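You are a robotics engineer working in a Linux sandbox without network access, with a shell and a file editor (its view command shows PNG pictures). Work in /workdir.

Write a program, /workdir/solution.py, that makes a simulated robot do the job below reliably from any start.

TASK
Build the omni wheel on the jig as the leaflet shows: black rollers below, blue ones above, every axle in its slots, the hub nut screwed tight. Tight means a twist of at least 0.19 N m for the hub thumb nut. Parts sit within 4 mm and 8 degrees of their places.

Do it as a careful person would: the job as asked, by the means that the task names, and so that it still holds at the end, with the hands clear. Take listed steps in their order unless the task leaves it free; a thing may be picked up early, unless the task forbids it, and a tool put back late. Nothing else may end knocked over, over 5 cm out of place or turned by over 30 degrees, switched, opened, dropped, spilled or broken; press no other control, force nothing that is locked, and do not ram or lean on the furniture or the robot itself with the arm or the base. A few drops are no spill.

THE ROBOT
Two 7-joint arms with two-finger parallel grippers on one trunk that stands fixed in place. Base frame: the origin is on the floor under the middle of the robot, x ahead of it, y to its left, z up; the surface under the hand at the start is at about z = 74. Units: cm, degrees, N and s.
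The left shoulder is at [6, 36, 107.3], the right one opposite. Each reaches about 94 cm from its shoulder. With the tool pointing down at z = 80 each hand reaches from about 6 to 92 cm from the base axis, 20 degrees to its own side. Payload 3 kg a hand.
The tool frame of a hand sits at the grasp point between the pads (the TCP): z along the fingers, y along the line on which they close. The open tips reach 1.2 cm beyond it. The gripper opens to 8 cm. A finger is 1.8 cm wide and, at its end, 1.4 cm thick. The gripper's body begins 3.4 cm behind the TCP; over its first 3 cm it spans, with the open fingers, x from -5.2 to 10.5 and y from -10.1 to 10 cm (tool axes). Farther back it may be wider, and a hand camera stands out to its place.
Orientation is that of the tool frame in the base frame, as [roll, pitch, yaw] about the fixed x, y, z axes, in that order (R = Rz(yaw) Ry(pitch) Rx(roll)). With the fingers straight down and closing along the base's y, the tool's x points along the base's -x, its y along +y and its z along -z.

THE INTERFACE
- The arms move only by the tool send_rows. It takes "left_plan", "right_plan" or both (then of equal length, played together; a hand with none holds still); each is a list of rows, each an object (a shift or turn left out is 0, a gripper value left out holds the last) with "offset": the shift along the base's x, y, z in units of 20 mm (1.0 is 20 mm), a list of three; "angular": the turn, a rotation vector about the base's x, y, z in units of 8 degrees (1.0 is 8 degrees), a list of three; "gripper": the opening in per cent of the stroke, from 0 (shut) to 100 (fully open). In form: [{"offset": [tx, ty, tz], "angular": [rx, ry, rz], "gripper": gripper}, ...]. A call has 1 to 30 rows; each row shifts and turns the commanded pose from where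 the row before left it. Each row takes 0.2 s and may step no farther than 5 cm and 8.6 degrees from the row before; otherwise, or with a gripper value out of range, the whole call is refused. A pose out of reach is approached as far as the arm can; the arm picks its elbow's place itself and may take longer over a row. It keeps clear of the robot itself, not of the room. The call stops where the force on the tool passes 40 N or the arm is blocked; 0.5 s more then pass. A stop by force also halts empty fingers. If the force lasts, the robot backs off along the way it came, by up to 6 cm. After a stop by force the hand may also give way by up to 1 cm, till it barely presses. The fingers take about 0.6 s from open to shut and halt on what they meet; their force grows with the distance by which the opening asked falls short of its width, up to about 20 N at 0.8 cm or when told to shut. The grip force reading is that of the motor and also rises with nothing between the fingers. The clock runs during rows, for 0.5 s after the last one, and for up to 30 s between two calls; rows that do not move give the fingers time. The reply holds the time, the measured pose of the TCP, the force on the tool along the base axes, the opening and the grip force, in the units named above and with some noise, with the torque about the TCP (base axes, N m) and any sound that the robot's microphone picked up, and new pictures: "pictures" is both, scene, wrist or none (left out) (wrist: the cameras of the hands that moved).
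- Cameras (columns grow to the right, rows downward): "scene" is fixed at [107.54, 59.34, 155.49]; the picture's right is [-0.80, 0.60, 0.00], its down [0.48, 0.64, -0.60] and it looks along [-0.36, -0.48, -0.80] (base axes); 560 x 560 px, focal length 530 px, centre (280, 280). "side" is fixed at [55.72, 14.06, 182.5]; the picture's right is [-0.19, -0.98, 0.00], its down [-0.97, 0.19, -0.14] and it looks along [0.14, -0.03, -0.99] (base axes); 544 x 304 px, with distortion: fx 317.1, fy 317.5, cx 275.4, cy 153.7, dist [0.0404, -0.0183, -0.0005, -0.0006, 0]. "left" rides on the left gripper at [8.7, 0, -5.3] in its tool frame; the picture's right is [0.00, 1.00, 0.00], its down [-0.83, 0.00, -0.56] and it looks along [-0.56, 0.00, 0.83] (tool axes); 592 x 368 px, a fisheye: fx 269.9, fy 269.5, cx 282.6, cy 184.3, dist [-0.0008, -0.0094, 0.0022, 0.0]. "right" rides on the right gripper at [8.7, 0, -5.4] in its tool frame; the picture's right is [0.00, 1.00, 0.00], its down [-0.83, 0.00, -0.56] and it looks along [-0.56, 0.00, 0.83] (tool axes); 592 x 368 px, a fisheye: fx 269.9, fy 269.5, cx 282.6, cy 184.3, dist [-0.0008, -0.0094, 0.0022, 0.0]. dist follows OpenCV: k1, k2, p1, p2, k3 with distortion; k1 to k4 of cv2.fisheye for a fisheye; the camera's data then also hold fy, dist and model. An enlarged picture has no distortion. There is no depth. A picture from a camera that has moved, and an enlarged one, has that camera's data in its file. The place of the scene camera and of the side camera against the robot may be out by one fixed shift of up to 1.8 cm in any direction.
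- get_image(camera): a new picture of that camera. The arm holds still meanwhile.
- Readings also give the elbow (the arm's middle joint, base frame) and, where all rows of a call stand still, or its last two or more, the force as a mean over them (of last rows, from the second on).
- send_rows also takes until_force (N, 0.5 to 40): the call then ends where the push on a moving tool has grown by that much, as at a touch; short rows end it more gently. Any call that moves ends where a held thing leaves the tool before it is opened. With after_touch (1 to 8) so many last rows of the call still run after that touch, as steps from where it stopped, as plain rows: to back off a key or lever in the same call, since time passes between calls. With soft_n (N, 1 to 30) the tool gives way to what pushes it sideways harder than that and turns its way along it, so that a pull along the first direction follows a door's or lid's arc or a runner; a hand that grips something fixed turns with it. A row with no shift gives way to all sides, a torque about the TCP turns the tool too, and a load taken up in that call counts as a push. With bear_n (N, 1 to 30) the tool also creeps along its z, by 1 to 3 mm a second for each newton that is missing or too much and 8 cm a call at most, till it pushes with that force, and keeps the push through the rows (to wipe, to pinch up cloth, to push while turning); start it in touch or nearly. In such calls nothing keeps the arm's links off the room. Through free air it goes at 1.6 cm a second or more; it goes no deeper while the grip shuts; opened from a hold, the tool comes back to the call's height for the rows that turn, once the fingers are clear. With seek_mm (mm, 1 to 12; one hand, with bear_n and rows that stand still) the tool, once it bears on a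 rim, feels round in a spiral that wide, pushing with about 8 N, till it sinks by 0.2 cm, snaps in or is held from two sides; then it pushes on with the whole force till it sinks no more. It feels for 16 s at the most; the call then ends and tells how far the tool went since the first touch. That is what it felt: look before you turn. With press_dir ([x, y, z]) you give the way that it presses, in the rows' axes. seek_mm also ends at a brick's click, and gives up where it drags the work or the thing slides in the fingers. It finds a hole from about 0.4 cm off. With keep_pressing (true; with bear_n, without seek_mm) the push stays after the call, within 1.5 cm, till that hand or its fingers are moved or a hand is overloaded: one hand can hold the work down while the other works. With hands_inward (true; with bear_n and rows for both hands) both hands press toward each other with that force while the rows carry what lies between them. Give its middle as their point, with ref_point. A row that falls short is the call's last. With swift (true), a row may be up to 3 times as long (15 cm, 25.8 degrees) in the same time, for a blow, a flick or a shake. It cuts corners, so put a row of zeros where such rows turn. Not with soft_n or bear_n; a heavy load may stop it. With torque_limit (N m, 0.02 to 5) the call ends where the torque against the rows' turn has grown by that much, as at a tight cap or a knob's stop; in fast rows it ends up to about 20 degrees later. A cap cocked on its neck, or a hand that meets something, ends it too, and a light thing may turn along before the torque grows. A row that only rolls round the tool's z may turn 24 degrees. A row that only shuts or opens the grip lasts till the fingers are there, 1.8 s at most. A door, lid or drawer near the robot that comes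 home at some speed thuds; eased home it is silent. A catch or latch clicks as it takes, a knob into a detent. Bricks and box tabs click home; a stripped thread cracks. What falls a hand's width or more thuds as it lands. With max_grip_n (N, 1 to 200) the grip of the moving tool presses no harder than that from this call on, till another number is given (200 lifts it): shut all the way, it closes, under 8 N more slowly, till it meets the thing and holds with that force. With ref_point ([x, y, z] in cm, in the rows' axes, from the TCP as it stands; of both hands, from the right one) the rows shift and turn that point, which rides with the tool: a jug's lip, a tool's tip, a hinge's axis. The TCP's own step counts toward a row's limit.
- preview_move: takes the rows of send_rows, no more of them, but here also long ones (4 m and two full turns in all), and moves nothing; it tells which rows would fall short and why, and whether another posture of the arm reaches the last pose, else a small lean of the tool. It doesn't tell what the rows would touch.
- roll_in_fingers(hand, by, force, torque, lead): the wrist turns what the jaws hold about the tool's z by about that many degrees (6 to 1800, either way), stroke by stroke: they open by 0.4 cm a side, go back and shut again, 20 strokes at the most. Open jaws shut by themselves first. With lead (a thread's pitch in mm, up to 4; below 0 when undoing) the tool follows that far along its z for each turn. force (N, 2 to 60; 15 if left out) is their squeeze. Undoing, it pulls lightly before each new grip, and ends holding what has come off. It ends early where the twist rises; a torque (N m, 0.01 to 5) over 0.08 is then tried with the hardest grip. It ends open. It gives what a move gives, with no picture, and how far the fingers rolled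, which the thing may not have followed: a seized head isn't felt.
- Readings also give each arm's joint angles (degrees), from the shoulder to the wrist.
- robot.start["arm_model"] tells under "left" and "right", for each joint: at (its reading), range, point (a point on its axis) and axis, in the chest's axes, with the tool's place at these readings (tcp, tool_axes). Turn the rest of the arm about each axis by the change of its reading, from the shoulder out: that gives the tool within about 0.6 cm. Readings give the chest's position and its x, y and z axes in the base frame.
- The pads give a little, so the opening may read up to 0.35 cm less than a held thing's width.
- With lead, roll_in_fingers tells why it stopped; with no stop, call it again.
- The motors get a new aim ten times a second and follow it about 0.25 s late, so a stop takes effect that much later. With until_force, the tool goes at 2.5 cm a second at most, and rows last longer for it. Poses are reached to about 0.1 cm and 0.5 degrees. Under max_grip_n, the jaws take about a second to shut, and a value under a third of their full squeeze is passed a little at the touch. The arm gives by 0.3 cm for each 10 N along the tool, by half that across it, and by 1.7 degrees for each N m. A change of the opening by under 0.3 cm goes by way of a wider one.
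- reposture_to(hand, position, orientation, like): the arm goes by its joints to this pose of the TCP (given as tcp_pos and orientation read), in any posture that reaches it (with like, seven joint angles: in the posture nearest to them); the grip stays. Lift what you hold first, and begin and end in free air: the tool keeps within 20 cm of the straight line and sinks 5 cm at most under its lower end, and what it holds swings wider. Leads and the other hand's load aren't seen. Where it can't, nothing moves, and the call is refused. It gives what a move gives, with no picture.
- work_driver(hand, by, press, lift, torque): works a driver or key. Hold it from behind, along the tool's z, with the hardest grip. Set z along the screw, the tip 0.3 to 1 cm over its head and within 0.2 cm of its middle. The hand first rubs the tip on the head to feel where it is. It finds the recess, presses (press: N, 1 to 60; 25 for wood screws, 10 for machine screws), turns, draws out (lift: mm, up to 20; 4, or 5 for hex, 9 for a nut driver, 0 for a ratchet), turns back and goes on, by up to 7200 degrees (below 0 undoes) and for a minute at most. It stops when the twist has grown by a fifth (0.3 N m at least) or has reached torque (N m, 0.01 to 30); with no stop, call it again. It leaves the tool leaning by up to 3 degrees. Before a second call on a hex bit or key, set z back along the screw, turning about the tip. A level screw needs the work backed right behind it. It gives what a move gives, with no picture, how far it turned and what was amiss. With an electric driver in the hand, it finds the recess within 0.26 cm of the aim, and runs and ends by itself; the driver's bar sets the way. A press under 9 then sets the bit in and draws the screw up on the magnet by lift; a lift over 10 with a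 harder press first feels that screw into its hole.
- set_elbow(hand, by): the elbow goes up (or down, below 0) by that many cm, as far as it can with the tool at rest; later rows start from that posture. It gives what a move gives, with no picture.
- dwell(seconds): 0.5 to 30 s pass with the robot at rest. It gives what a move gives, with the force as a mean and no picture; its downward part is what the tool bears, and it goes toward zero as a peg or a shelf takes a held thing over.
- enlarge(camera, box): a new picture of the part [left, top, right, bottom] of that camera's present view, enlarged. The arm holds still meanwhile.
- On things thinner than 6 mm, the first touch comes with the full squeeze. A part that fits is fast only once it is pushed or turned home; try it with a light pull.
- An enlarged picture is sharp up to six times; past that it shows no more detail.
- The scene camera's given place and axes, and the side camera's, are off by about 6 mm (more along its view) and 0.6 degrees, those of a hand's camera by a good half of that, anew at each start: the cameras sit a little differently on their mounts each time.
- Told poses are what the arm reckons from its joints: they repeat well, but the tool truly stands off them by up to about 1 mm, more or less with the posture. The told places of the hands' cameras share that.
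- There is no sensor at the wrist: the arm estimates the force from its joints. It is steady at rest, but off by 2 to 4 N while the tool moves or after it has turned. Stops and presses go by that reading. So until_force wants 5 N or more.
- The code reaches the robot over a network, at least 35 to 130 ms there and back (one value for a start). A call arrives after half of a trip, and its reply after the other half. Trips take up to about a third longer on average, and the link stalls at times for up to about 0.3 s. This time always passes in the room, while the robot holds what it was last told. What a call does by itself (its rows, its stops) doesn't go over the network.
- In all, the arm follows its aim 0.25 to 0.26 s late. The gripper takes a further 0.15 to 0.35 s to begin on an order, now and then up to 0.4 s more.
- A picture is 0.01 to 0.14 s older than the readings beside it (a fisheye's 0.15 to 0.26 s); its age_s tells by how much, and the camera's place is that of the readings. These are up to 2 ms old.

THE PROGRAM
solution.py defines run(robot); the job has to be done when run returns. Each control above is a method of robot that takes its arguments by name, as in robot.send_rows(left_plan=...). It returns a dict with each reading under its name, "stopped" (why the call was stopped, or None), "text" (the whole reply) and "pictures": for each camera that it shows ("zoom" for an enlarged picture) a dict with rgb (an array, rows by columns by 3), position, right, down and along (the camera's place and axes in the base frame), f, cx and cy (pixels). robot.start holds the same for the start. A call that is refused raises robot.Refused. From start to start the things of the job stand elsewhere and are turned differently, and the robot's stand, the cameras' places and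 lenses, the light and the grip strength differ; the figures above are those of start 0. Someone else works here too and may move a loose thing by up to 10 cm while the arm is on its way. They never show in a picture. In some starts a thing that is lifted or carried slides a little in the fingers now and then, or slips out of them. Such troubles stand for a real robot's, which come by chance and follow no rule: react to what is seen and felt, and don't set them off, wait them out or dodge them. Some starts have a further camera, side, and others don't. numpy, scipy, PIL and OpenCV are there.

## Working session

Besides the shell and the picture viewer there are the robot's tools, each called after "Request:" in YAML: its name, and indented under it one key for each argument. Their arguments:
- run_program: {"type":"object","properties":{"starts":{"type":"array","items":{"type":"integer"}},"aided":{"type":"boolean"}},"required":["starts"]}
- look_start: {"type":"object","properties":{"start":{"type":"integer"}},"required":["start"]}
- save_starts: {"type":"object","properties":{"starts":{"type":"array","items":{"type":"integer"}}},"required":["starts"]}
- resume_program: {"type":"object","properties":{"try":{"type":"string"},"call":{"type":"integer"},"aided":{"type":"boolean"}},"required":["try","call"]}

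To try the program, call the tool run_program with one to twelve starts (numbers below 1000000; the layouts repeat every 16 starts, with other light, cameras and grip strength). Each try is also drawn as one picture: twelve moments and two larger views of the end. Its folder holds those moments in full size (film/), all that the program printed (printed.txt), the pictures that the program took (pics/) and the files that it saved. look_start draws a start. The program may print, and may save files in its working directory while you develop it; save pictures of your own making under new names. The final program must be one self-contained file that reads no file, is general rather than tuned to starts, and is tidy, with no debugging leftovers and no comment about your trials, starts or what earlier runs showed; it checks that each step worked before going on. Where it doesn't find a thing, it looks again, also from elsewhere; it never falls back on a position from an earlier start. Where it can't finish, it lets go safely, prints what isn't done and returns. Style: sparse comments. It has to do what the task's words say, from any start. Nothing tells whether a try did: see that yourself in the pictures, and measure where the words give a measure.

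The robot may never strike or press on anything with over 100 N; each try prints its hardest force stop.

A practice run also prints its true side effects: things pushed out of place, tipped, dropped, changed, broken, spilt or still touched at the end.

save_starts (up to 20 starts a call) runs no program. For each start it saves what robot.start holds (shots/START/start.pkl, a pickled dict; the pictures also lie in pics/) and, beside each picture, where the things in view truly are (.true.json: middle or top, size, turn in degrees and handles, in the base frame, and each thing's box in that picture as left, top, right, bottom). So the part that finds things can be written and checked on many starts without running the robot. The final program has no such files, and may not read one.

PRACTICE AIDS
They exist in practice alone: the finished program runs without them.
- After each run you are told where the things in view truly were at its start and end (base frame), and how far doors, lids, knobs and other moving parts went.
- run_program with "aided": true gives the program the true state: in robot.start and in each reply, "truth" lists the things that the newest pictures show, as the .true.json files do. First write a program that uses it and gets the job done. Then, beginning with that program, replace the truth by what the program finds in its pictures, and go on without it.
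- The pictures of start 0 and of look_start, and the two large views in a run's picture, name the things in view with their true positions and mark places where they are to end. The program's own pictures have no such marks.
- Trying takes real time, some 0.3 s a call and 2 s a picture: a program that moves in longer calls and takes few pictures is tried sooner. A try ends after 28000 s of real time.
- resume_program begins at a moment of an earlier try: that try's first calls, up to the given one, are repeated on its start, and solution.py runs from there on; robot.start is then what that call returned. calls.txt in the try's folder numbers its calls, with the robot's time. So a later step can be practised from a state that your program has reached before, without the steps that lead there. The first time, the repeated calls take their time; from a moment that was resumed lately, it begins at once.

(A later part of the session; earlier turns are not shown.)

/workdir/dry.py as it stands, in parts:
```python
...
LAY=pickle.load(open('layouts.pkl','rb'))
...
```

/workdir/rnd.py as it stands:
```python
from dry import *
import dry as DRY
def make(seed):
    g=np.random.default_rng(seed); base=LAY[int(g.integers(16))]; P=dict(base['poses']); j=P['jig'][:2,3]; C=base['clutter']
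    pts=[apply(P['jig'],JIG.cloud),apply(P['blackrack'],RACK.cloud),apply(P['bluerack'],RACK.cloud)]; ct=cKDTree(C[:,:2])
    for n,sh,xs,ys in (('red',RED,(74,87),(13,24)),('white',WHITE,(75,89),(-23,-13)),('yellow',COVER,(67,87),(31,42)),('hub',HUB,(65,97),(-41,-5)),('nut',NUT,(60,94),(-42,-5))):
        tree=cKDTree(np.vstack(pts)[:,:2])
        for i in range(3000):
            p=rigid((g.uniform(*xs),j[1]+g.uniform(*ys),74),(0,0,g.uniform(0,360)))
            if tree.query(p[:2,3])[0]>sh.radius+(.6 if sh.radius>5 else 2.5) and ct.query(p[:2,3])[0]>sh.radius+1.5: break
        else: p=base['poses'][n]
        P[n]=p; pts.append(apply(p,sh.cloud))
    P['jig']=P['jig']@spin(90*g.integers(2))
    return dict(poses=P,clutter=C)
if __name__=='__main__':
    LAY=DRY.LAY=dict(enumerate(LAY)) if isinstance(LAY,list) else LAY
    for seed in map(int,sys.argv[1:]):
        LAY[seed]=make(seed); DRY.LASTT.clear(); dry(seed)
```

```bash
cd /workdir; for s in 34 45 38 40; do echo == $s; grep -E "RESULT|TROUBLE|TWIST|UNTWIST|FIND|SETTLE|STOP|SOUND|TURN_WHEEL|RELAY|INSPECT|RECOVER" runs/020_start$s/log.txt | sed 's/  */ /g' | awk '{ if ($0 ~ /RESULT/) { printf "%s ", $0; sub(/.*/,""); print "" } else print }' | cut -c1-130 | sed 's/RESULT //; s/ roller//' | head -110 > v/l$s.txt; wc -l v/l$s.txt; done; cat v/l34.txt
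```

```text
== 34
94 v/l34.txt
== 45
38 v/l45.txt
== 38
53 v/l38.txt
== 40
46 v/l40.txt
 10 22.2 FIND [1, 2, 3, 4] red plate 0.88 edge 0.67 col 0.96 [82.37 24.07 74.19 0.01 -0.01 31.25] cpu 0.49
 10 22.2 FIND [1, 2, 3, 4] cover 0.92 edge 0.85 col 0.95 [85.36 42.91 74.16 0.01 0. 25.76] cpu 0.29
 10 22.2 FIND [1, 2, 3, 4] blues' rack 0.82 edge 0.46 col 0.95 [66.61 -7.13 74.27 -0.04 0.08 -0.24] cpu 1.23
 10 22.2 FIND [1, 2, 3, 4] jig 0.86 edge 0.39 col 0.88 [83.18 9.28 74.13 0.02 -0.16 89.85] cpu 1.01
 10 22.2 FIND [1, 2, 3, 4] blacks' rack 0.83 edge 0.53 col 1.0 [ 66.6 24.89 74.33 0.23 -0.06 179.77] cpu 1.39
 10 22.2 FIND [1, 2, 3, 4] white plate 0.86 edge 0.49 col 0.95 [84.43 -8.58 74.27 0.08 0.07 52.08] cpu 0.84
 10 22.2 FIND [1, 2, 3, 4] hub 0.79 edge 0.4 col 0.97 [ 85.67 -30.71 73.93 -0.06 -0.12 8.19] cpu 0.51
 10 22.2 FIND [1, 2, 3, 4] nut 0.93 edge 0.84 col 0.93 [ 81.67 -23.69 74.22 0.02 -0.01 49.43] cpu 0.27
 30 81.2 RELAY
 30 81.2 STOPOVER hub ('right', np.float64(1.47), 2.4, array([ 85.6, -30.8, 80. , 0. , -0. , -11.3]), array([75. , -1. , 80. , 0. 
 55 141.9 STOP send_rows stopped in row 6 (left hand): the force on the tool changed by as much as was asked; the commanded pose n
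 56 141.9 hub [0.04 1.33 0.52] 
 60 146.9 STOP send_rows stopped in row 7 (left hand): the force on the tool changed by as much as was asked; the commanded pose n
 61 146.9 hub [0.06 1.2 0.3 ] 
 66 152.0 hub [0.07 0.05 0.47] 
 82 181.3 red plate [0.07 0.05 0.44] 
 99 210.6 black [0.1 0.09 0.66] 
 115 237.4 black [0.02 0.09 0.57] 
 131 263.0 black [0.02 0.04 0.39] 
 134 266.5 TURN_WHEEL
 148 285.7 hub [ 0.11 -0.09 0.32] 
 164 309.9 black [0.05 0.07 0.96] 
 167 313.5 TURN_WHEEL
 181 334.1 hub [ 0.07 -0.08 0.18] 
 197 358.8 black [0.03 0.06 0.72] 
 200 362.5 TURN_WHEEL
 214 383.3 hub [ 0.07 -0.08 0.26] 
 230 408.2 black [0.09 0.06 1.32] 
 233 411.8 INSPECT
 237 421.3 SETTLE [75, 76] red plate 0.92 edge 0.92 col 0.98 [ 83.04 8.92 77.6 0.12 0.1 153.12] cpu 0.1
 250 452.2 STOP send_rows stopped in row 15 (right hand): the force on the tool changed by as much as was asked; the commanded pos
 251 452.2 white plate [0.02 0.41 0.59] 
 256 459.8 white plate [ 0.02 -0. 0.14] 
 273 494.2 blue [0.05 0.12 1.11] 
 289 522.0 blue [0.04 0.09 0.21] 
 306 557.1 blue [0.04 0.05 0.19] 
 309 560.7 TURN_WHEEL
 325 590.8 hub [ 0.1 -0.09 0.43] 
 342 625.2 blue [0.06 0.08 0.21] 
 345 628.9 TURN_WHEEL
 361 658.3 hub [ 0.07 -0.09 0.19] 
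 378 692.9 blue [0.04 0.05 0.2 ] 
 381 696.6 TURN_WHEEL
 397 725.8 hub [ 0.03 -0.09 0.5 ] 
 414 760.5 blue [0.02 0.04 0.56] 
 417 764.2 INSPECT
 423 782.1 SETTLE [129, 130] white plate 0.88 edge 0.88 col 0.85 [ 83.02 8.97 78.97 -0.2 -0.11 -147.65] cpu 0.15
 425 787.6 TROUBLE the cover isn't where it was
 425 787.6 RECOVER
 430 799.3 FIND [132, 133] cover 0.86 edge 0.86 col 0.95 [79.22 43.98 73.99 -0.11 0.11 24.79] cpu 1.62
 434 810.5 SETTLE [134, 135] cover 0.89 edge 0.89 col 0.98 [79.22 43.99 73.98 -0.11 0.1 24.79] cpu 0.09
 434 810.5 INSPECT
 438 820.0 SETTLE [136, 137] white plate 0.86 edge 0.86 col 0.86 [ 83.02 8.99 79.03 -0.24 -0.01 -147.59] cpu 0.19
 451 843.9 cover [ 0.01 -0. 0.2 ] 
 454 847.6 RELAY
 454 847.6 STOPOVER nut ('right', np.float64(0.04), 4.2, array([ 81.8, -24. , 75.7, 0. , -0. , -4.6]), array([77. , -4. , 75.7, 0.
 481 923.7 STOP send_rows stopped in row 12 (left hand): the torque grew by the amount asked; the commanded pose is now the measur
 489 940.4 STOP send_rows stopped in row 9 (left hand): the torque grew by the amount asked; the commanded pose is now the measure
 506 955.5 TWIST 0.08
 512 968.3 STOP send_rows stopped in row 10 (left hand): the torque grew by the amount asked; the commanded pose is now the measur
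 527 981.9 TWIST 0.13
 532 994.0 STOP send_rows stopped in row 10 (left hand): the torque grew by the amount asked; the commanded pose is now the measur
 548 1008.0 TWIST 0.07
 553 1018.4 STOP send_rows stopped in row 10 (left hand): the torque grew by the amount asked; the commanded pose is now the measu
 568 1031.9 TWIST 0.03
 573 1041.2 STOP send_rows stopped in row 10 (left hand): the torque grew by the amount asked; the commanded pose is now the measu
 590 1056.3 TWIST 0.08
 595 1068.7 STOP send_rows stopped in row 12 (left hand): the torque grew by the amount asked; the commanded pose is now the measu
 608 1080.7 TWIST -0.07
 613 1091.0 STOP send_rows stopped in row 10 (left hand): the torque grew by the amount asked; the commanded pose is now the measu
 629 1105.4 TWIST -0.03
 634 1116.2 STOP send_rows stopped in row 10 (left hand): the torque grew by the amount asked; the commanded pose is now the measu
 649 1130.0 TWIST -0.13
 654 1139.5 STOP send_rows stopped in row 7 (left hand): the torque grew by the amount asked; the commanded pose is now the measur
 672 1155.3 TWIST 0.1
 677 1165.7 STOP send_rows stopped in row 10 (left hand): the torque grew by the amount asked; the commanded pose is now the measu
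 693 1179.9 TWIST -0.04
 698 1190.3 STOP send_rows stopped in row 11 (left hand): the torque grew by the amount asked; the commanded pose is now the measu
 711 1202.3 TWIST -0.01
 716 1211.8 STOP send_rows stopped in row 9 (left hand): the torque grew by the amount asked; the commanded pose is now the measur
 733 1226.8 TWIST 0.09
 738 1236.6 STOP send_rows stopped in row 10 (left hand): the torque grew by the amount asked; the commanded pose is now the measu
 754 1251.0 TWIST 0.04
 759 1261.0 STOP send_rows stopped in row 11 (left hand): the torque grew by the amount asked; the commanded pose is now the measu
 772 1273.0 TWIST -0.09
 777 1282.6 STOP send_rows stopped in row 7 (left hand): the torque grew by the amount asked; the commanded pose is now the measur
 795 1298.7 TWIST 0.06
 800 1310.7 STOP send_rows stopped in row 12 (left hand): the torque grew by the amount asked; the commanded pose is now the measu
 810 1320.4 TWIST -0.07
 832 1346.9 TWIST -0.09
 855 1374.8 TWIST -0.06
 877 1398.5 TWIST 0.28
 882 1406.3 STOP send_rows stopped in row 3 (left hand): the torque grew by the amount asked; the commanded pose is now the measur
 886 1411.2 TWIST 0.54
```

View /workdir/runs/020_start34/film.png

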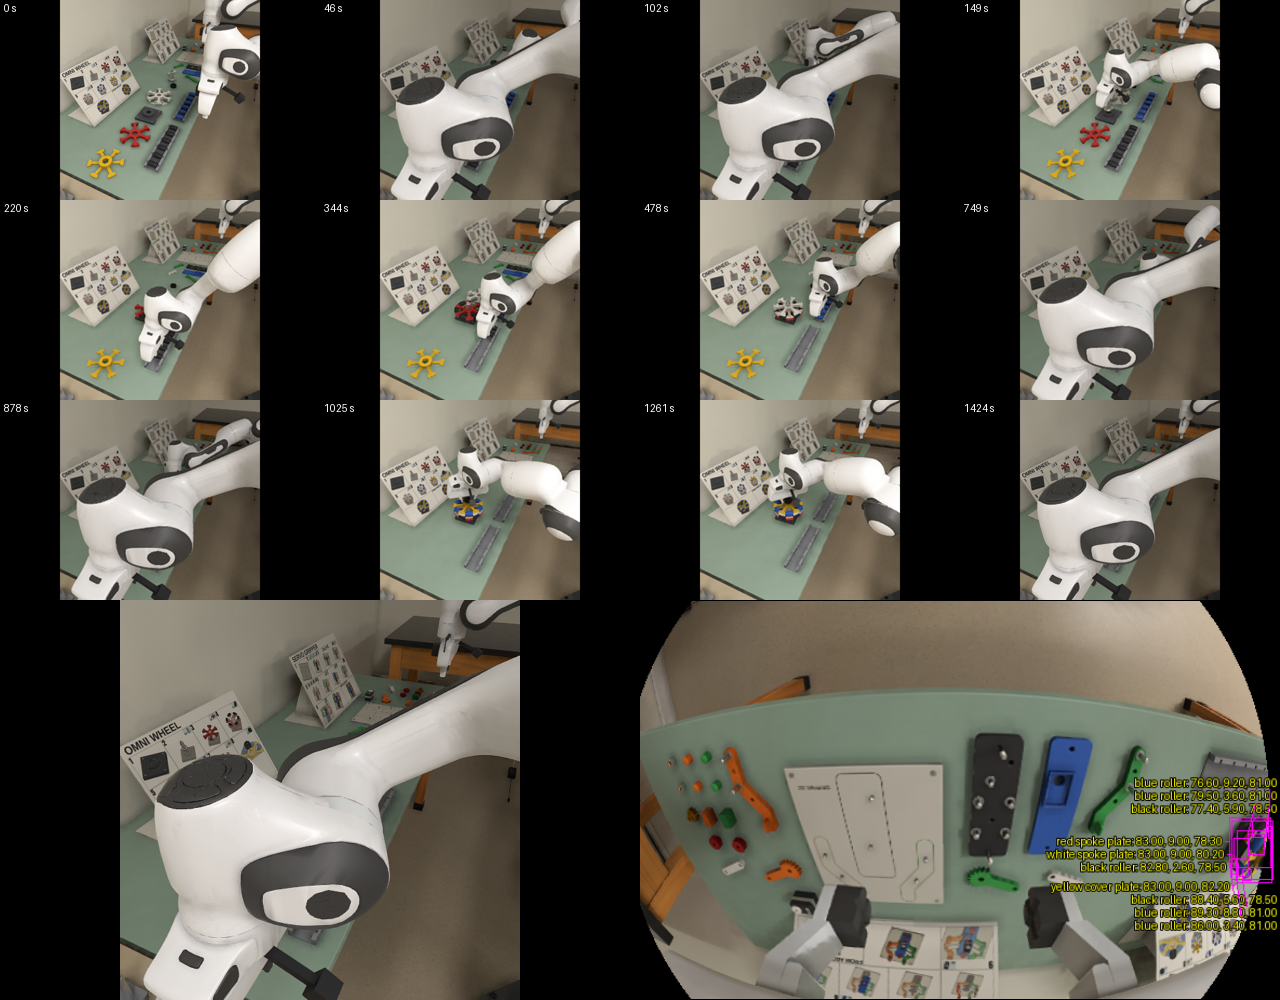

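```bash
cd /workdir; grep -E "LEFT|TWIST|torque_limit" runs/020_start34/log.txt | sed 's/  */ /g' | cut -c1-200 | head -70; for s in 45 38 40; do echo == $s; grep -E "LEFT|TWIST|torque grew" runs/020_start$s/log.txt | sed 's/  */ /g' | cut -c1-60 | tr '\n' ';' | sed 's/\[[^;]*;/;/g'; done
```

```text
 481 923.7 follow left 18 None {'torque_limit': 0.4} err [-0.03 0.01 0.2 ] [-0.02 0.04 57.26] w 4.03 F [0. 0.8 1.3] T [0.3 0.01 0.4 ] j3 42.3
 485 931.5 LEFT 1.04 [-0.01 -0. 2.54 -0.03 -0.13 0.49]
 489 940.4 follow left 14 None {'torque_limit': 0.4} err [-0.02 0.01 0.27] [-0.32 -0.32 43.25] w 4.11 F [-1.9 2.2 2.9] T [0.23 0.04 0.42] j3 39.1
 506 955.5 TWIST 0.08
 508 958.9 LEFT 0.98 [ -0.02 0. 2.48 -0.1 0.02 -15.47]
 512 968.3 follow left 14 None {'torque_limit': 0.4} err [0.03 0.03 0.31] [ 0.04 -0.05 37.03] w 4.03 F [ 1. 2.1 -1.1] T [0.21 0.37 0.35] j3 38.7
 527 981.9 TWIST 0.13
 529 985.3 LEFT 0.94 [ -0.03 -0. 2.44 -0.04 -0. -33.59]
 532 994.0 follow left 14 None {'torque_limit': 0.4} err [0.09 0. 0.02] [-0.22 0.21 40.97] w 4.11 F [-1.6 0.3 3.2] T [0.32 0.12 0.4 ] j3 36.5
 548 1008.0 TWIST 0.07
 550 1011.4 LEFT 0.87 [ -0. -0. 2.37 0.01 -0.06 -51.57]
 553 1018.4 follow left 14 None {'torque_limit': 0.4} err [-0.03 0. -0. ] [-0. -0.03 38.09] w 4.06 F [-0.9 0.2 0.2] T [0.45 0.13 0.4 ] j3 36.0
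 568 1031.9 TWIST 0.03
 570 1035.3 LEFT 0.82 [ 0.02 0. 2.32 0. -0.01 -69.53]
 573 1041.2 follow left 14 None {'torque_limit': 0.4} err [-0.05 0.05 0.06] [ 0.03 0.19 44.8 ] w 4.03 F [-0.9 0.5 1.4] T [0.42 0.18 0.39] j3 33.8
 590 1056.3 TWIST 0.08
 592 1059.8 LEFT 0.77 [ -0.01 0. 2.27 -0.02 0.02 -86.06]
 595 1068.7 follow left 14 None {'torque_limit': 0.4} err [-0.03 -0.08 0.02] [ 0.2 0.25 31.25] w 4.08 F [-1.5 3. 1.9] T [0.23 0.24 0.35] j3 35.7
 608 1080.7 TWIST -0.07
 610 1084.2 LEFT 0.71 [ -0.01 -0. 2.21 -0.04 -0.03 -104.91]
 613 1091.0 follow left 14 None {'torque_limit': 0.4} err [-0.05 -0.04 0.03] [-0.28 0.19 40.59] w 4.03 F [-1.6 -1.4 0.5] T [0.44 0.1 0.54] j3 33.7
 629 1105.4 TWIST -0.03
 631 1108.8 LEFT 0.67 [ -0.02 -0. 2.17 -0.03 -0.07 -122.79]
 634 1116.2 follow left 14 None {'torque_limit': 0.4} err [-0.02 -0.04 0.02] [-0.06 0.18 36.49] w 4.11 F [0.1 0.1 1.8] T [0.46 0.33 0.4 ] j3 33.5
 649 1130.0 TWIST -0.13
 651 1133.7 LEFT 0.61 [ -0.01 0. 2.11 -0. -0.03 -142.29]
 654 1139.5 follow left 14 None {'torque_limit': 0.4} err [ 0.06 -0.03 0.04] [-0.12 -0.04 60.39] w 4.08 F [0.3 2.5 2.8] T [0.03 0.07 0.31] j3 28.0
 672 1155.3 TWIST 0.1
 674 1158.3 LEFT 0.56 [ -0.01 -0.01 2.06 -0.01 -0.09 -147.23]
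 677 1165.7 follow left 14 None {'torque_limit': 0.4} err [-0.02 0.02 0.02] [-0.16 0.13 42.01] w 4.11 F [-2.1 1.6 2.2] T [0.25 0.1 0.39] j3 31.4
 693 1179.9 TWIST -0.04
 695 1183.3 LEFT 0.52 [ -0.02 -0.01 2.02 0.02 -0.17 -163.4 ]
 698 1190.3 follow left 14 None {'torque_limit': 0.4} err [-0.03 0.07 0.05] [ 0.27 0.22 31.66] w 4.0 F [-1.1 1.9 1.2] T [0.3 0.25 0.38] j3 32.8
 711 1202.3 TWIST -0.01
 713 1205.7 LEFT 0.47 [ -0.03 -0. 1.97 -0. 0.02 178.4 ]
 716 1211.8 follow left 14 None {'torque_limit': 0.4} err [-0.07 -0.02 0.03] [-0.01 -0.11 43.04] w 4.11 F [-1.9 0.8 1.6] T [0.34 0.1 0.41] j3 29.9
 733 1226.8 TWIST 0.09
 735 1230.2 LEFT 0.41 [ -0.02 -0. 1.91 -0.06 -0.02 158.99]
 738 1236.6 follow left 14 None {'torque_limit': 0.4} err [-0.11 0.01 0.05] [-0.04 0.05 39.59] w 4.06 F [-1.4 0.6 2.8] T [0.37 0.1 0.29] j3 30.1
 754 1251.0 TWIST 0.04
 756 1254.4 LEFT 0.35 [ -0.01 -0.01 1.85 -0.12 0.01 139.83]
 759 1261.0 follow left 14 None {'torque_limit': 0.4} err [-0.03 0.01 0.01] [-0.22 0.12 32.02] w 4.06 F [-2.1 1.3 3.3] T [0.23 0.09 0.44] j3 31.4
 772 1273.0 TWIST -0.09
 774 1276.4 LEFT 0.3 [ -0.02 -0. 1.8 -0.06 -0. 121.4 ]
 777 1282.6 follow left 14 None {'torque_limit': 0.4} err [-0.06 -0.04 0.03] [ 0.13 0.11 58.45] w 4.11 F [0.4 1.2 2. ] T [0.21 0.36 0.32] j3 23.1
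 795 1298.7 TWIST 0.06
 797 1301.9 LEFT 0.26 [ -0. 0.01 1.76 -0.07 -0.09 115.44]
 800 1310.7 follow left 14 None {'torque_limit': 0.4} err [-0.01 0.06 -0.01] [-0.09 0.24 23.44] w 4.11 F [-2.9 1.4 1. ] T [0.32 0.03 0.42] j3 29.9
 810 1320.4 TWIST -0.07
 812 1323.8 LEFT 0.21 [-0.02 -0.01 1.71 -0.1 0.03 96.43]
 815 1331.8 follow left 9 None {'torque_limit': 0.4} err [-0.04 0.05 0.02] [ 0.25 -0.07 -0.09] w 4.06 F [-1.3 0.3 1. ] T [0.29 0.04 0.26] j3 23.8
 832 1346.9 TWIST -0.09
 834 1350.3 LEFT 0.15 [-0.01 0. 1.65 -0.04 -0.02 81.32]
 837 1358.4 follow left 9 None {'torque_limit': 0.4} err [0.05 0.04 0. ] [-0.32 0.12 0.14] w 4.08 F [-0.6 0.2 2.7] T [0.45 0.14 0.28] j3 24.8
 855 1374.8 TWIST -0.06
 857 1378.2 LEFT 0.13 [-0.09 -0.05 1.63 -0.29 0.26 61.15]
 860 1383.8 follow left 9 None {'torque_limit': 0.4} err [0.04 0.01 0.06] [-0.02 0.01 -0.1 ] w 4.11 F [-4.3 3.3 1.8] T [0.36 0.05 0.28] j3 24.0
 877 1398.5 TWIST 0.28
 879 1401.9 LEFT 0.04 [ 0.01 0. 1.54 -0.09 -0.11 46.59]
 882 1406.3 follow left 9 None {'torque_limit': 0.4} err [-0.01 -0.04 0.03] [ 0.1 0.06 49.32] w 4.03 F [-2.1 -1.1 -1.3] T [ 0.17 -0.01 -0.08] j3 11.6
 886 1411.2 TWIST 0.54
 888 1412.4 LEFT 0.04 [-0. 0. 1.54 -0.05 -0.1 30.79]
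== 45
 368 737.4 LEFT 1.04 ; 377 763.2 LEFT 0.89 ; 380 770.3 STOP send_rows stopped in row 6 (left hand): the ; 398 786.6 TWIST 0.0; 400 789.5 LEFT 0.85 ; 408 811.5 LEFT 0.72 ; 416 837.3 LEFT 0.59 ; 424 858.8 LEFT 0.44 ; 432 880.8 LEFT 0.31 ; 440 903.0 LEFT 0.18 ; 454 923.7 TWIST 0.26; 457 931.6 LEFT 0.05 ; 460 935.6 STOP send_rows stopped in row 2 (left hand): the ; 473 948.2 TWIST 0.52; 475 949.6 LEFT 0.05 ;== 38
 410 824.8 STOP send_rows stopped in row 22 (right hand): th; 414 834.8 LEFT 1.01 ; 421 851.6 LEFT 0.92 ; 427 870.7 LEFT 0.86 ; 433 891.4 LEFT 0.76 ; 439 908.3 LEFT 0.69 ; 445 923.8 LEFT 0.59 ; 448 932.7 STOP send_rows stopped in row 20 (right hand): th; 458 942.2 TWIST -0.01; 460 947.2 LEFT 0.51 ; 463 956.4 STOP send_rows stopped in row 16 (right hand): th; 481 972.0 TWIST 0.1; 483 976.8 LEFT 0.38 ; 486 988.2 STOP send_rows stopped in row 22 (right hand): th; 490 992.8 TWIST 0.02; 492 997.8 LEFT 0.35 ; 498 1014.7 LEFT 0.26 ; 504 1032.0 LEFT 0.18 ; 525 1056.1 TWIST 0.1; 527 1061.2 LEFT 0.1 ; 530 1068.3 STOP send_rows stopped in row 16 (right hand): t; 534 1073.1 TWIST 0.75; 536 1076.9 LEFT 0.05 ;== 40
 403 771.4 LEFT 0.94 ; 411 794.4 LEFT 0.81 ; 419 814.2 LEFT 0.66 ; 427 835.3 LEFT 0.54 ; 435 855.8 LEFT 0.38 ; 443 876.9 LEFT 0.26 ; 451 899.0 LEFT 0.12 ; 454 907.4 STOP send_rows stopped in row 25 (right hand): th; 459 912.8 TWIST 0.55; 461 918.1 LEFT 0.05 ;
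```

```bash
cd /workdir; for s in 45 38 40; do echo == $s; grep -v "FIND \[1, 2, 3, 4\]\|TWIST" v/l$s.txt | cut -c1-110 | sed 's/STOP send_rows.*/STOP/' | tr '\n' ';' ; echo; grep FILLED runs/020_start$s/log.txt | awk '{printf "%s/%s/%s ", $4,$5,$6}'; done
```

```text
== 45
 44 111.0 hub [0.02 0.01 0.18] ; 62 148.7 red plate [0.03 0.05 0.43] ; 78 176.9 black [0.05 0.16 0.25] ; 96 211.9 black [0.09 0.15 0.43] ; 114 245.2 black [0.11 0.05 0.25] ; 132 281.0 black [0.03 0.13 0.19] ; 135 284.7 TURN_WHEEL; 150 317.3 hub [ 0.01 -0.02 0.22] ; 168 352.9 black [0.03 0.18 0.3 ] ; 186 385.5 black [0.06 0.11 0.17] ; 189 390.1 INSPECT; 193 398.4 SETTLE [59, 60] red plate 0.92 edge 0.92 col 0.97 [ 77.95 3.88 77.62 -0.12 0.17 149. ] cpu 0.07; 207 429.1 white plate [0.03 0.01 0.15] ; 223 457.0 blue [0.03 0.16 0.57] ; 240 490.4 blue [0.03 0.14 0.12] ; 256 517.4 blue [0.08 0.07 0.16] ; 273 546.5 blue [0.05 0.07 0.12] ; 276 552.3 TURN_WHEEL; 290 574.7 hub [ 0.01 -0.04 0.24] ; 308 612.4 blue [0.05 0.07 0.87] ; 326 647.7 blue [0.03 0.03 0.25] ; 329 651.5 INSPECT; 333 660.2 SETTLE [101, 102] white plate 0.87 edge 0.87 col 0.9 [ 77.91 3.88 79.09 -0.13 -0.09 -88.84] cpu 0.1; 346 684.5 cover [0.02 0. 0.48] ; 362 717.1 STOP; 380 770.3 STOP; 460 935.6 STOP;
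0.89/0.95/0.93 0.69/0.91/0.75 0.69/0.82/0.84 0.71/0.94/0.75 0.71/0.93/0.76 0.78/0.9/0.87 0.76/0.82/0.93 0.71/0.86/0.83 0.78/0.89/0.88 0.71/0.78/0.91 0.76/0.86/0.88 0.73/0.86/0.86 == 38
 45 109.6 hub [ 0.04 -0.02 0.22] ; 62 145.5 red plate [0.05 0.06 0.47] ; 79 175.5 black [0.06 0.06 0.11] ; 97 209.5 black [0.05 0.08 0.32] ; 114 241.5 black [0.06 0.16 0.17] ; 132 275.4 black [0.04 0.12 0.24] ; 135 279.2 TURN_WHEEL; 149 302.4 hub [ 0.18 -0.04 0.8 ] ; 166 335.5 black [0.1 0.35 1.33] ; 184 371.4 black [0.05 0.08 0.13] ; 187 374.9 INSPECT; 191 382.8 SETTLE [59, 60] red plate 0.93 edge 0.93 col 0.99 [ 78.01 -0.96 77.52 -0.09 0.08 -147.69] cpu 0.07; 198 396.5 STOP; 198 396.5 TROUBLE a part slipped from the right hand; 198 396.5 RECOVER; 204 408.8 FIND [62, 63] white plate 0.86 edge 0.86 col 0.98 [ 78.08 -19.04 73.98 0.09 0.09 25.44] cpu 1.83; 208 420.1 SETTLE [64, 65] white plate 0.92 edge 0.92 col 0.98 [ 78.06 -19.06 73.95 0.06 0.06 25.49] cpu 0.12; 208 420.1 INSPECT; 212 429.4 SETTLE [66, 67] red plate 0.95 edge 0.95 col 0.98 [ 78.03 -0.96 77.54 -0.14 0.07 -147.7 ] cpu 0.1; 225 452.8 white plate [ 0.01 -0.01 0.07] ; 241 479.1 blue [0.04 0.12 0.14] ; 257 508.8 blue [0.07 0.03 0.26] ; 276 547.6 blue [0.05 0.04 0.1 ] ; 279 551.0 TURN_WHEEL; 294 583.2 hub [ 0.04 -0.14 0.19] ; 310 609.6 blue [0.05 0.1 0.18] ; 326 637.1 blue [0.03 0.12 0.67] ; 329 641.0 TURN_WHEEL; 343 662.4 hub [ 0.09 -0.12 1.16] ; 359 689.9 blue [0.02 0.12 0.32] ; 362 693.5 INSPECT; 367 705.8 SETTLE [113, 114] white plate 0.93 edge 0.93 col 0.87 [ 78.01 -0.95 78.94 -0.09 0.06 -147.74] cpu 0; 381 735.4 cover [0.01 0.01 0.38] ; 384 739.1 RELAY; 384 739.1 STOPOVER nut ('right', np.float64(10.03), 4.2, array([ 93.7, -32.2, 75.7, 1.5, -40. , 134.6]), arra; 410 824.8 STOP; 448 932.7 STOP; 463 956.4 STOP; 486 988.2 STOP;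 530 1068.3 STOP;
0.79/0.81/0.97 0.82/0.87/0.94 0.77/0.88/0.88 0.81/0.92/0.88 0.71/0.81/0.87 0.73/0.85/0.87 0.87/0.89/0.97 0.82/0.9/0.91 0.75/0.89/0.84 0.8/0.95/0.85 0.73/0.82/0.89 0.78/0.87/0.89 0.82/0.93/0.89 0.81/0.9/0.9 0.78/0.92/0.85 0.79/0.92/0.86 0.78/0.93/0.83 0.82/0.94/0.88 == 40
 32 87.8 RELAY; 32 87.8 STOPOVER hub ('right', np.float64(12.27), 2.4, array([ 95.9, -37.1, 81.4, 1. , -48. , 136.9]), array(; 56 133.2 hub [ 0. -0.03 0.26] ; 62 149.2 TROUBLE the red plate isn't where it was; 62 149.2 RECOVER; 67 161.6 FIND [22, 23] red plate 0.89 edge 0.89 col 0.98 [79.78 18.79 74.01 -0.03 0.05 54.93] cpu 1.28; 71 172.1 SETTLE [24, 25] red plate 0.9 edge 0.9 col 0.98 [79.8 18.78 74.05 -0. 0.1 54.91] cpu 0.08; 71 172.1 INSPECT; 76 187.3 SETTLE [26, 27] hub 0.87 edge 0.87 col 0.99 [ 78.11 -6.01 75.42 0.09 -0.01 -89.82] cpu 0.04; 90 218.8 red plate [0.05 0.08 0.13] ; 107 248.3 black [0.08 0.07 1.96] ; 125 282.2 black [0.01 0.13 0.2 ] ; 142 313.8 black [0.01 0.06 0.35] ; 160 347.3 black [0.07 0.09 0.26] ; 163 350.8 TURN_WHEEL; 176 375.5 STOP; 177 375.5 hub [0.03 1.22 0.83] ; 181 380.3 STOP; 182 380.3 hub [0.04 1.2 0.17] ; 187 385.3 hub [ 0.07 -0.05 0.1 ] ; 204 416.9 black [0.06 0.1 1.15] ; 223 452.2 black [0.06 0.1 0.32] ; 226 455.7 INSPECT; 230 463.9 SETTLE [72, 73] red plate 0.93 edge 0.93 col 0.98 [ 78.11 -5.99 77.59 -0.1 -0.02 -147.93] cpu 0.1; 243 486.9 white plate [ 0.01 -0. 0.11] ; 259 512.9 blue [0.07 0.05 0.63] ; 275 539.0 blue [0.05 0.08 0.22] ; 291 565.8 blue [0.06 0.14 0.23] ; 308 592.7 blue [0.06 0.07 0.25] ; 311 596.5 TURN_WHEEL; 325 618.7 hub [ 0.06 -0.03 0.19] ; 341 646.1 blue [0.03 0.09 0.39] ; 358 672.9 blue [0.04 0.1 0.27] ; 361 676.4 INSPECT; 365 685.2 SETTLE [114, 115] white plate 0.92 edge 0.92 col 0.89 [ 78.11 -6. 79.01 0.02 0.03 -86.96] cpu 0.15; 379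 715.2 cover [ 0.01 -0.01 0.16] ; 454 907.4 STOP;
0.76/0.8/0.94 0.78/0.88/0.89 0.77/0.88/0.87 0.76/0.94/0.8 0.72/0.86/0.83 0.65/0.84/0.77 0.81/0.91/0.89 0.71/0.9/0.79 0.8/0.9/0.89 0.73/0.89/0.82 0.79/0.91/0.87 0.83/0.94/0.88 
```

```bash
cd /workdir; export OMP_NUM_THREADS=1; cat dry.py | head -70; cat > t.py <<'E'
from rnd import *
import rnd
rnd.LAY=LAY=dict(enumerate(DRY.LAY)) if isinstance(DRY.LAY,list) else DRY.LAY
for k in range(16):
    P=LAY[k]['poses']; print(k,'jig',P['jig'][:2,3].round(),'hub',P['hub'][:2,3].round(1),'nut',P['nut'][:2,3].round(1))
for s,n in [(113,'nut'),(115,'nut'),(126,'nut'),(135,'nut'),(137,'nut'),(140,'nut'),(144,'nut'),(149,'nut'),(155,'nut'),(116,'hub'),(117,'hub'),(125,'hub'),(127,'hub'),(145,'hub'),(160,'hub')]:
    P=make(s)['poses']; print(s,n,P[n][:2,3].round(1),'jig',P['jig'][:2,3].round())
E
python3 t.py
```

```text
"""kinematic dry run of the planning on the recorded layouts"""
import sys,pickle,time,traceback
from core import *
import core
np.set_printoptions(precision=1,suppress=True,linewidth=190)
LAY=pickle.load(open('layouts.pkl','rb'))
LASTT=[]
_T=Trouble.__init__
Trouble.__init__=lambda s,*a:(LASTT.append(a),_T(s,*a))[1]
class Fake:
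    class Refused(Exception): pass
    def __init__(s,shift):
        s.start=pickle.load(open('shots/0/start.pkl','rb')); s.state={k:v for k,v in s.start.items() if k.startswith(('left_','right_'))}
        s.rows=0; s.calls=0; s.issues=[]; s.turned=0
    def send_rows(s,**k):
        s.calls+=1; J=s.job
        for arm in J.arms:
            rows=k.get(arm.name+'_plan')
            if not rows: continue
            assert len(rows)<=30
            for r in rows:
                s.rows+=1; p=arm.pose.copy(); t=np.array(r['angular'])*8; o=np.array(r['offset'])*2
                pure=norm(np.cross(t,p[:3,2]))<.05 and norm(o)<.05
                assert norm(o)<=5 and norm(t)<=(24 if pure else 8.6),(o,t)
                p[:3,:3]=rigid(turn=t)[:3,:3]@p[:3,:3]; p[:3,3]+=o; arm.pose=p
                if 'gripper' in r: arm.width=r['gripper']*.08 or s.shut
                if arm.slack(p)<.1 or abs(arm.attitude(p)[5])>150: s.issues.append('reach %s %.1f %s'%(arm.name,arm.slack(p),arm.attitude(p)))
                load=[t for t in J.things if t.rides(arm)]
                pts=np.vstack([J.clutter]+[t.cloud() for t in J.things if t not in load and t is not s.target])
                r_=room(p,arm.width,pts)
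                if r_<-.12: s.issues.append('room %.2f %s %s'%(r_,s.target and s.target.name,arm.attitude(p)))
                if load and 'until_force' not in k and 'torque_limit' not in k:
                    c=np.vstack([t.cloud() for t in load])
                    for t in J.things:
                        if t not in load and norm(t.centre()-load[0].centre())<25:
                            l=apply(inv(t.pose),c); n=(t.shape.inside(l)&t.shape.inside(l+(0,0,.1))&t.shape.inside(l-(0,0,.1))).sum()
                            if n>3: s.issues.append('hit %s %s %d'%(load[0].name,t.name,n))
            s.state[arm.name+'_tcp_pos']=list(p[:3,3]); s.state[arm.name+'_orientation']=list(Rotation.from_matrix(p[:3,:3]).as_euler('xyz',degrees=True)); s.state[arm.name+'_grip_width']=arm.width
        return dict(s.state,stopped=None)
class Dry(Job):
    def survey(s):
        P=LAY[s.k]['poses']; s.clutter=LAY[s.k]['clutter']
        for t,n in ((s.jig,'jig'),(s.hub,'hub'),(s.red,'red'),(s.white,'white'),(s.cover,'yellow'),(s.nut,'nut'),(s.racks[0],'blackrack'),(s.racks[1],'bluerack')):
            t.pose=P[n]; s.things.append(t)
        s.things+=s.rollers[0]+s.rollers[1]
    def locate(s,*a,**k): return 1
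    def inspect(s,*a,**k): return 1
    def take(s,thing,plan):
        s.robot.target=thing; s.robot.shut=plan.grip.shut
        s.trace.append({'bla':'k','blu':'b'}.get(thing.name[:3],thing.name[:3])+plan.arm.name[0].upper()+'%.0f'%plan.cost+('>' if s.way_out(thing)[:2].any() else ''))
        return super().take(thing,plan)
    def relay(s,*a): s.trace.append('relay'); return super().relay(*a)
    def turn_wheel(s,*a):
        y=yaw_of(s.hub.pose); r=super().turn_wheel(*a); s.trace[-1]='(%d %s)'%(round(wrap(yaw_of(s.hub.pose)-y)),s.trace[-1][3:]); return r
    def thread_left(s,arm):
        s.left=getattr(s,'left',1.3)-.3; s.robot.target=s.nut; s.robot.shut=4.1; s.nut.local=up(1.5+s.left); return s.left
    def tighten(s,arm,*a): s.trace.append('screw %s lean %.0f'%(arm.name,tilt_of(arm.pose@DOWN))); return 1
    def recover(s): raise RuntimeError('trouble')
class NoView:
    pass
Arm.look=lambda *a,**k: NoView()
def dry(k,shift=(0,0,0),cls=Dry):
    R=Fake(shift); J=cls(R); J.robot=R; R.job=J; J.racks[0].shape=J.racks[1].shape=RACK; R.target=None; J.k=k; J.trace=[]; t0=time.process_time()
    for a in J.arms: a.shoulder=a.shoulder+shift
    try: J.build()
    except Exception as e: J.trace.append('FAIL '+repr(e.__context__ or e)+repr(LASTT)+' '+traceback.format_exc().split('\n')[-4].strip()[:80])
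    print(k,J.jig.pose[:2,3],' '.join(J.trace),'| %ds cpu %d'%(R.rows*.2+R.calls*.7,time.process_time()-t0),flush=True)
    seen=set()
    for i in R.issues:
        key=i.split()[0]+i.split()[1 if i[0]!='r' or i[1]=='e' else 2]
0 jig [78.  9.] hub [77.6  1.6] nut [ 88.5 -31.9]
1 jig [78.  9.] hub [ 83.5 -23.2] nut [ 71.6 -23.3]
2 jig [83.  9.] hub [ 85.5 -30.7] nut [ 82. -24.]
3 jig [78. -6.] hub [ 94.  -42.3] nut [ 74.7 -45.9]
4 jig [78.  4.] hub [ 83.7 -26.5] nut [ 90.1 -36.4]
5 jig [78.  4.] hub [ 71.9 -28.1] nut [ 80.3 -33. ]
6 jig [78. -1.] hub [ 87.5 -39.6] nut [ 93.  -31.9]
7 jig [78. 14.] hub [ 66.4 -25.9] nut [ 82.6 -22. ]
8 jig [78. -6.] hub [ 95.7 -37.1] nut [ 67.7 -45.1]
9 jig [78.  4.] hub [ 69.4 -18. ] nut [ 81.7 -37.3]
10 jig [78.  4.] hub [ 76.3 -28.5] nut [ 61.1 -34.6]
11 jig [78. 14.] hub [ 90.7 -21. ] nut [69.6  7.5]
12 jig [78. -6.] hub [ 86.8 -40. ] nut [ 71.6 -38. ]
13 jig [78.  4.] hub [ 77.8 -28.5] nut [ 64.1 -33.8]
14 jig [78.  4.] hub [ 87.2 -28.5] nut [ 78.5 -35.2]
15 jig [78. -1.] hub [ 85.7 -37. ] nut [ 74.9 -33.6]
113 nut [ 93.9 -21.2] jig [78.  4.]
115 nut [81.3 -6.4] jig [78.  4.]
126 nut [90.7 -3.7] jig [78.  4.]
135 nut [91.2 -4.5] jig [78. 14.]
137 nut [ 93.5 -11. ] jig [78. 14.]
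140 nut [92.4 -1.7] jig [78.  4.]
144 nut [88.2 -3.2] jig [78.  4.]
149 nut [87.4 -5.4] jig [78.  4.]
155 nut [92.9  0.8] jig [78.  9.]
116 hub [ 95.3 -18.5] jig [78. -6.]
117 hub [93.2  0.5] jig [83.  9.]
125 hub [92.4 -5.9] jig [78. 14.]
127 hub [ 94.4 -40.4] jig [78. -6.]
145 hub [ 96.4 -44.3] jig [78. -6.]
160 hub [ 96.5 -27.7] jig [78.  9.]
```

```bash
cd /workdir; awk '$1>=50 && $1<=68' runs/020_start34/log.txt | grep -v "SNAP\|route\|STOP" | sed 's/  */ /g; s/\[ /[/g' | cut -c1-200; echo; awk '$1>=170 && $1<=189' runs/020_start40/log.txt | grep -v "SNAP\|route\|STOP" | sed 's/  */ /g; s/\[ /[/g' | cut -c1-200
```

```text
 50 136.8 follow left 19 None {} err [-0.04 -0.06 -0.04] [0.21 -0.24 -0.18] w 2.39 F [-0.6 -3.1 -6. ] T [-0.25 -0.58 -0.28] j3 -5.6
 51 136.8 locate 17 jig match 0.7 moved [0.02 0.01 -0.07] [0.02 0.05 -0.05] at [83.07 8.97 73.93 0.08 -0.04 179.89]
 51 136.8 held 17 hub match 0.91 moved [-0.01 -0.05 0. ] [-0.25 -0.55 0.02] at [83.03 8.88 79.26 -1.04 -0.22 149.79]
 52 138.8 follow left 6 None {} err [0.04 0.08 0. ] [-0.33 -0.39 0.35] w 2.39 F [-0.9 -0.7 -2.8] T [-0.49 -0.42 -0.41] j3 -5.4
 53 138.8 locate 18 jig match 0.74 moved [0.02 -0.02 -0.05] [0.06 0.1 0.04] at [83.1 8.95 73.95 0.16 -0.1 179.92]
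 53 138.8 held 18 hub match 0.91 moved [0.01 -0.01 0.01] [0.05 0.09 0.08] at [83.16 9. 77.64 -0.49 0.26 150.32]
 54 140.1 follow left 2 None {} err [0.02 -0.01 -0.02] [0.21 0. -0.02] w 2.39 F [-0.2 -1.6 -3.2] T [-0.5 -0.37 -0.31] j3 -5.5
 55 141.9 follow left 7 None {'until_force': 14} err [0.02 -0.02 1.35] [0.21 0. -0.02] w 2.39 F [-1.6 0.7 -2.3] T [0.16 -0.24 -0.02] j3 -5.4
 56 141.9 locate 19 jig match 0.78 moved [0. 0.03 -0.09] [0.06 0.03 -0. ] at [83.1 8.98 73.91 0.04 -0.09 179.92]
 56 141.9 held 19 hub match 0.94 moved [-0.05 0. 0.09] [0.14 0.46 -0.05] at [83.07 8.96 76.74 0.73 -0.3 149.85]
 56 141.9 RESULT hub [0.04 1.33 0.52]
 57 143.7 follow left 5 None {} err [0.01 -0.01 0.11] [-0.04 0.16 -0.14] w 2.39 F [0.2 0.6 -2.2] T [-0.03 0. -0.01] j3 -5.2
 58 143.7 locate 20 jig match 0.72 moved [-0.02 -0.01 -0.06] [0.05 0.06 -0.02] at [83.08 8.97 73.94 0.09 -0.08 179.9 ]
 58 143.7 held 20 hub match 0.8 moved [-0.11 0.03 -0.02] [-0.02 0.96 0.05] at [82.98 8.99 77.7 1.45 0.47 149.83]
 59 144.9 follow left 2 None {} err [-0.04 0.03 0.05] [-0.16 0.12 -0.08] w 2.39 F [0.1 0.9 -3.1] T [0.08 -0.04 0.06] j3 -5.5
 60 146.9 follow left 7 None {'until_force': 16} err [-0.02 0.04 1.38] [-0.06 0.12 -0.06] w 2.39 F [-0.7 0.9 -1.1] T [-0.18 -0.11 -0.05] j3 -5.4
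 61 146.9 locate 21 jig match 0.71 moved [0.06 -0. 0.05] [0.03 -0.2 -0.08] at [83.14 8.96 74.05 -0.31 -0.04 179.82]
 61 146.9 held 21 hub match 0.9 moved [0.03 -0.02 0.08] [-0.05 -0.06 0.01] at [83.07 8.98 76.75 0.05 0.17 149.85]
 61 146.9 RESULT hub [0.06 1.2 0.3 ]
 62 148.7 follow left 5 None {} err [-0.02 0. 0.12] [-0.21 -0.03 0.01] w 2.39 F [0. -0.2 -1.3] T [-0.08 -0.02 -0.11] j3 -5.4
 63 148.7 locate 22 jig match 0.72 moved [-0.04 0.01 -0.04] [0.03 0.05 0.06] at [83.1 8.97 73.96 0.08 -0.05 179.89]
 63 148.7 held 22 hub match 0.77 moved [-0.13 0.03 -0.04] [0.07 1.32 0.14] at [82.99 8.97 77.83 1.63 0.63 149.96]
 64 150.0 follow left 2 None {} err [0.01 0.03 0.06] [-0.05 -0.01 0.1 ] w 2.39 F [-0.4 0.4 1.3] T [-0.03 -0.05 -0.12] j3 -5.8
 65 152.0 follow left 7 None {'until_force': 18} err [0.02 -0.06 0.22] [-0.05 -0.01 0.2 ] w 2.39 F [-0.6 0.5 2.4] T [-0.22 0.03 0.05] j3 -5.7
 66 152.0 locate 23 jig match 0.81 moved [0.01 -0.04 -0.05] [0.02 0.03 0.03] at [83.1 8.93 73.95 0.04 -0.03 179.92]
 66 152.0 held 23 hub match 0.82 moved [0.01 -0.03 -0.02] [-0.01 -0.42 0.01] at [83.03 8.95 75.5 -0.59 -0.08 150.09]
 66 152.0 RESULT hub [0.07 0.05 0.47]
 67 153.4 follow left 1 4 {} err [0.02 -0.04 0.01] [-0.05 -0.01 0.2 ] w 3.98 F [-1. -0.5 -1.6] T [0.03 0. 0.01] j3 -5.7
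 68 155.6 follow left 8 None {} err [0.02 -0.04 0.02] [-0.05 -0.01 0.1 ] w 3.98 F [-0.7 -1.3 -1.8] T [0.13 -0.05 0.05] j3 -5.9

 170 365.5 locate 54 jig match 0.52 moved [0.1 0.13 0.01] [-0. 0.01 0.24] at [78.13 -6.1 74.01 -0.01 -0. -179.69]
 170 365.5 held 54 hub match 0.86 moved [0.14 0.1 -0.08] [0.2 0.13 -0.27] at [78.17 -6.13 77.38 0. 0.11 -88.57]
 171 366.8 follow right 2 None {} err [-0. 0.06 -0.04] [0.16 0.02 0.12] w 2.38 F [0.9 -1.6 -4.8] T [0.16 -0.01 -0.12] j3 38.6
 172 371.6 follow right 21 None {} err [0.02 -0.06 0.03] [-0.09 -0. 0.37] w 2.38 F [0.9 -3.2 -4.4] T [0.52 -0.02 -0.27] j3 21.7
 173 372.5 follow right 2 None {} err [0.03 -0.03 0.01] [-0.11 -0.06 -0.08] w 2.38 F [2.4 -3. -6.1] T [0.42 0.19 -0.32] j3 21.6
 174 372.5 locate 55 jig match 0.74 moved [-0.03 0.09 -0.01] [-0.01 -0.01 -0.18] at [78.1 -6. 73.99 0.02 -0.01 -179.88]
 174 372.5 held 55 hub match 0.0 moved [-0. -0. -0.] [-0. 0. 0.] at [78.17 -6.14 77.72 -0.12 0.12 150.23]
 175 373.8 follow right 2 None {} err [-0.05 -0.01 0.02] [-0.11 -0.06 0.21] w 2.38 F [1.8 -3.9 -4.9] T [0.58 0.04 -0.19] j3 21.6
 176 375.5 follow right 7 None {'until_force': 14} err [-0.09 -0.05 1.36] [-0.4 0.23 0.11] w 2.38 F [-1.2 1.2 -3.3] T [-0.14 -0.04 -0.06] j3 21.2
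 177 375.5 locate 56 jig match 0.73 moved [-0.01 -0.03 0.01] [0.01 0. -0.02] at [78.09 -6.03 74.01 -0. 0.02 -179.89]
 177 375.5 held 56 hub match 0.91 moved [0.08 0.08 0.03] [-0.2 0.33 -0.46] at [78.06 -6.01 76.72 0.53 0.98 149.77]
 177 375.5 RESULT hub [0.03 1.22 0.83]
 178 377.2 follow right 5 None {} err [0.08 -0.01 0.05] [0.34 -0.04 -0.34] w 2.38 F [-0.2 0.1 -2. ] T [-0.03 0.05 -0.2 ] j3 21.6
 179 377.2 locate 57 jig match 0.65 moved [0.01 0.04 -0.04] [0. -0.02 0.08] at [78.1 -5.99 73.96 0.03 0.01 -179.81]
 179 377.2 held 57 hub match 0.88 moved [0.03 0.05 -0.04] [0.14 -0.12 0.42] at [78.21 -5.96 77.71 -0.04 -0.69 150.2 ]
 180 378.4 follow right 2 None {} err [0.04 -0.01 -0. ] [0.49 -0.16 0. ] w 2.38 F [-0.3 0.7 -1.5] T [-0.04 -0.02 -0.1 ] j3 21.5
 181 380.3 follow right 7 None {'until_force': 16} err [0.02 0. 1.37] [0.21 -0.09 -0.09] w 2.38 F [0.3 -1.2 -4.6] T [0.13 0.12 0.05] j3 20.9
 182 380.3 locate 58 jig match 0.81 moved [0. -0.04 0.02] [0.02 -0.02 -0.05] at [78.11 -6.03 74.02 0.02 0.03 -179.86]
 182 380.3 held 58 hub match 0.91 moved [-0.03 -0.02 0.03] [-0.03 0.04 0.07] at [78.1 -5.99 76.71 -0.01 -0.26 150.17]
 182 380.3 RESULT hub [0.04 1.2 0.17]
 183 382.2 follow right 6 None {} err [0.02 0.01 0.01] [-0.1 0.24 0.02] w 2.38 F [-1.6 -1.3 -3.1] T [0.03 -0.22 -0.13] j3 20.9
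 184 382.2 locate 59 jig match 0.85 moved [-0.01 -0. -0.01] [-0.01 -0. -0.03] at [78.1 -6.03 73.99 0.01 -0.01 -179.88]
 184 382.2 held 59 hub match 0.89 moved [-0.01 -0.02 -0.02] [-0.06 0.09 0.02] at [78.09 -6.05 77.7 0.38 0.33 150.18]
 185 383.4 follow right 2 None {} err [0.04 0.02 0.03] [0.04 -0.01 0.07] w 2.38 F [-1.4 -0.9 -4.8] T [0. -0.22 0.08] j3 20.9
 186 385.3 follow right 7 None {'until_force': 18} err [0.04 -0.01 0.06] [0.04 -0.01 0.07] w 2.38 F [-0.3 0.2 0.2] T [-0.22 0.08 -0.01] j3 20.3
 187 385.3 locate 60 jig match 0.85 moved [-0.03 0. -0.05] [-0.01 0.03 0.06] at [78.07 -6.03 73.95 -0.04 -0.02 -179.82]
 187 385.3 held 60 hub match 0.88 moved [-0. -0. -0.] [-0.02 -0.06 -0.03] at [78.03 -5.97 75.4 -0.09 -0.05 150.15]
 187 385.3 RESULT hub [0.07 -0.05 0.1 ]
 188 386.6 follow right 1 4 {} err [-0.01 0. -0.03] [0.04 -0.01 0.07] w 3.98 F [-0.4 0.8 1. ] T [-0.15 0.09 -0.05] j3 20.3
 189 388.8 follow right 8 None {} err [-0.01 0.05 -0.04] [0.04 -0.01 0.07] w 3.98 F [0.1 2.2 -0.4] T [-0.19 0.16 -0.27] j3 20.6
```

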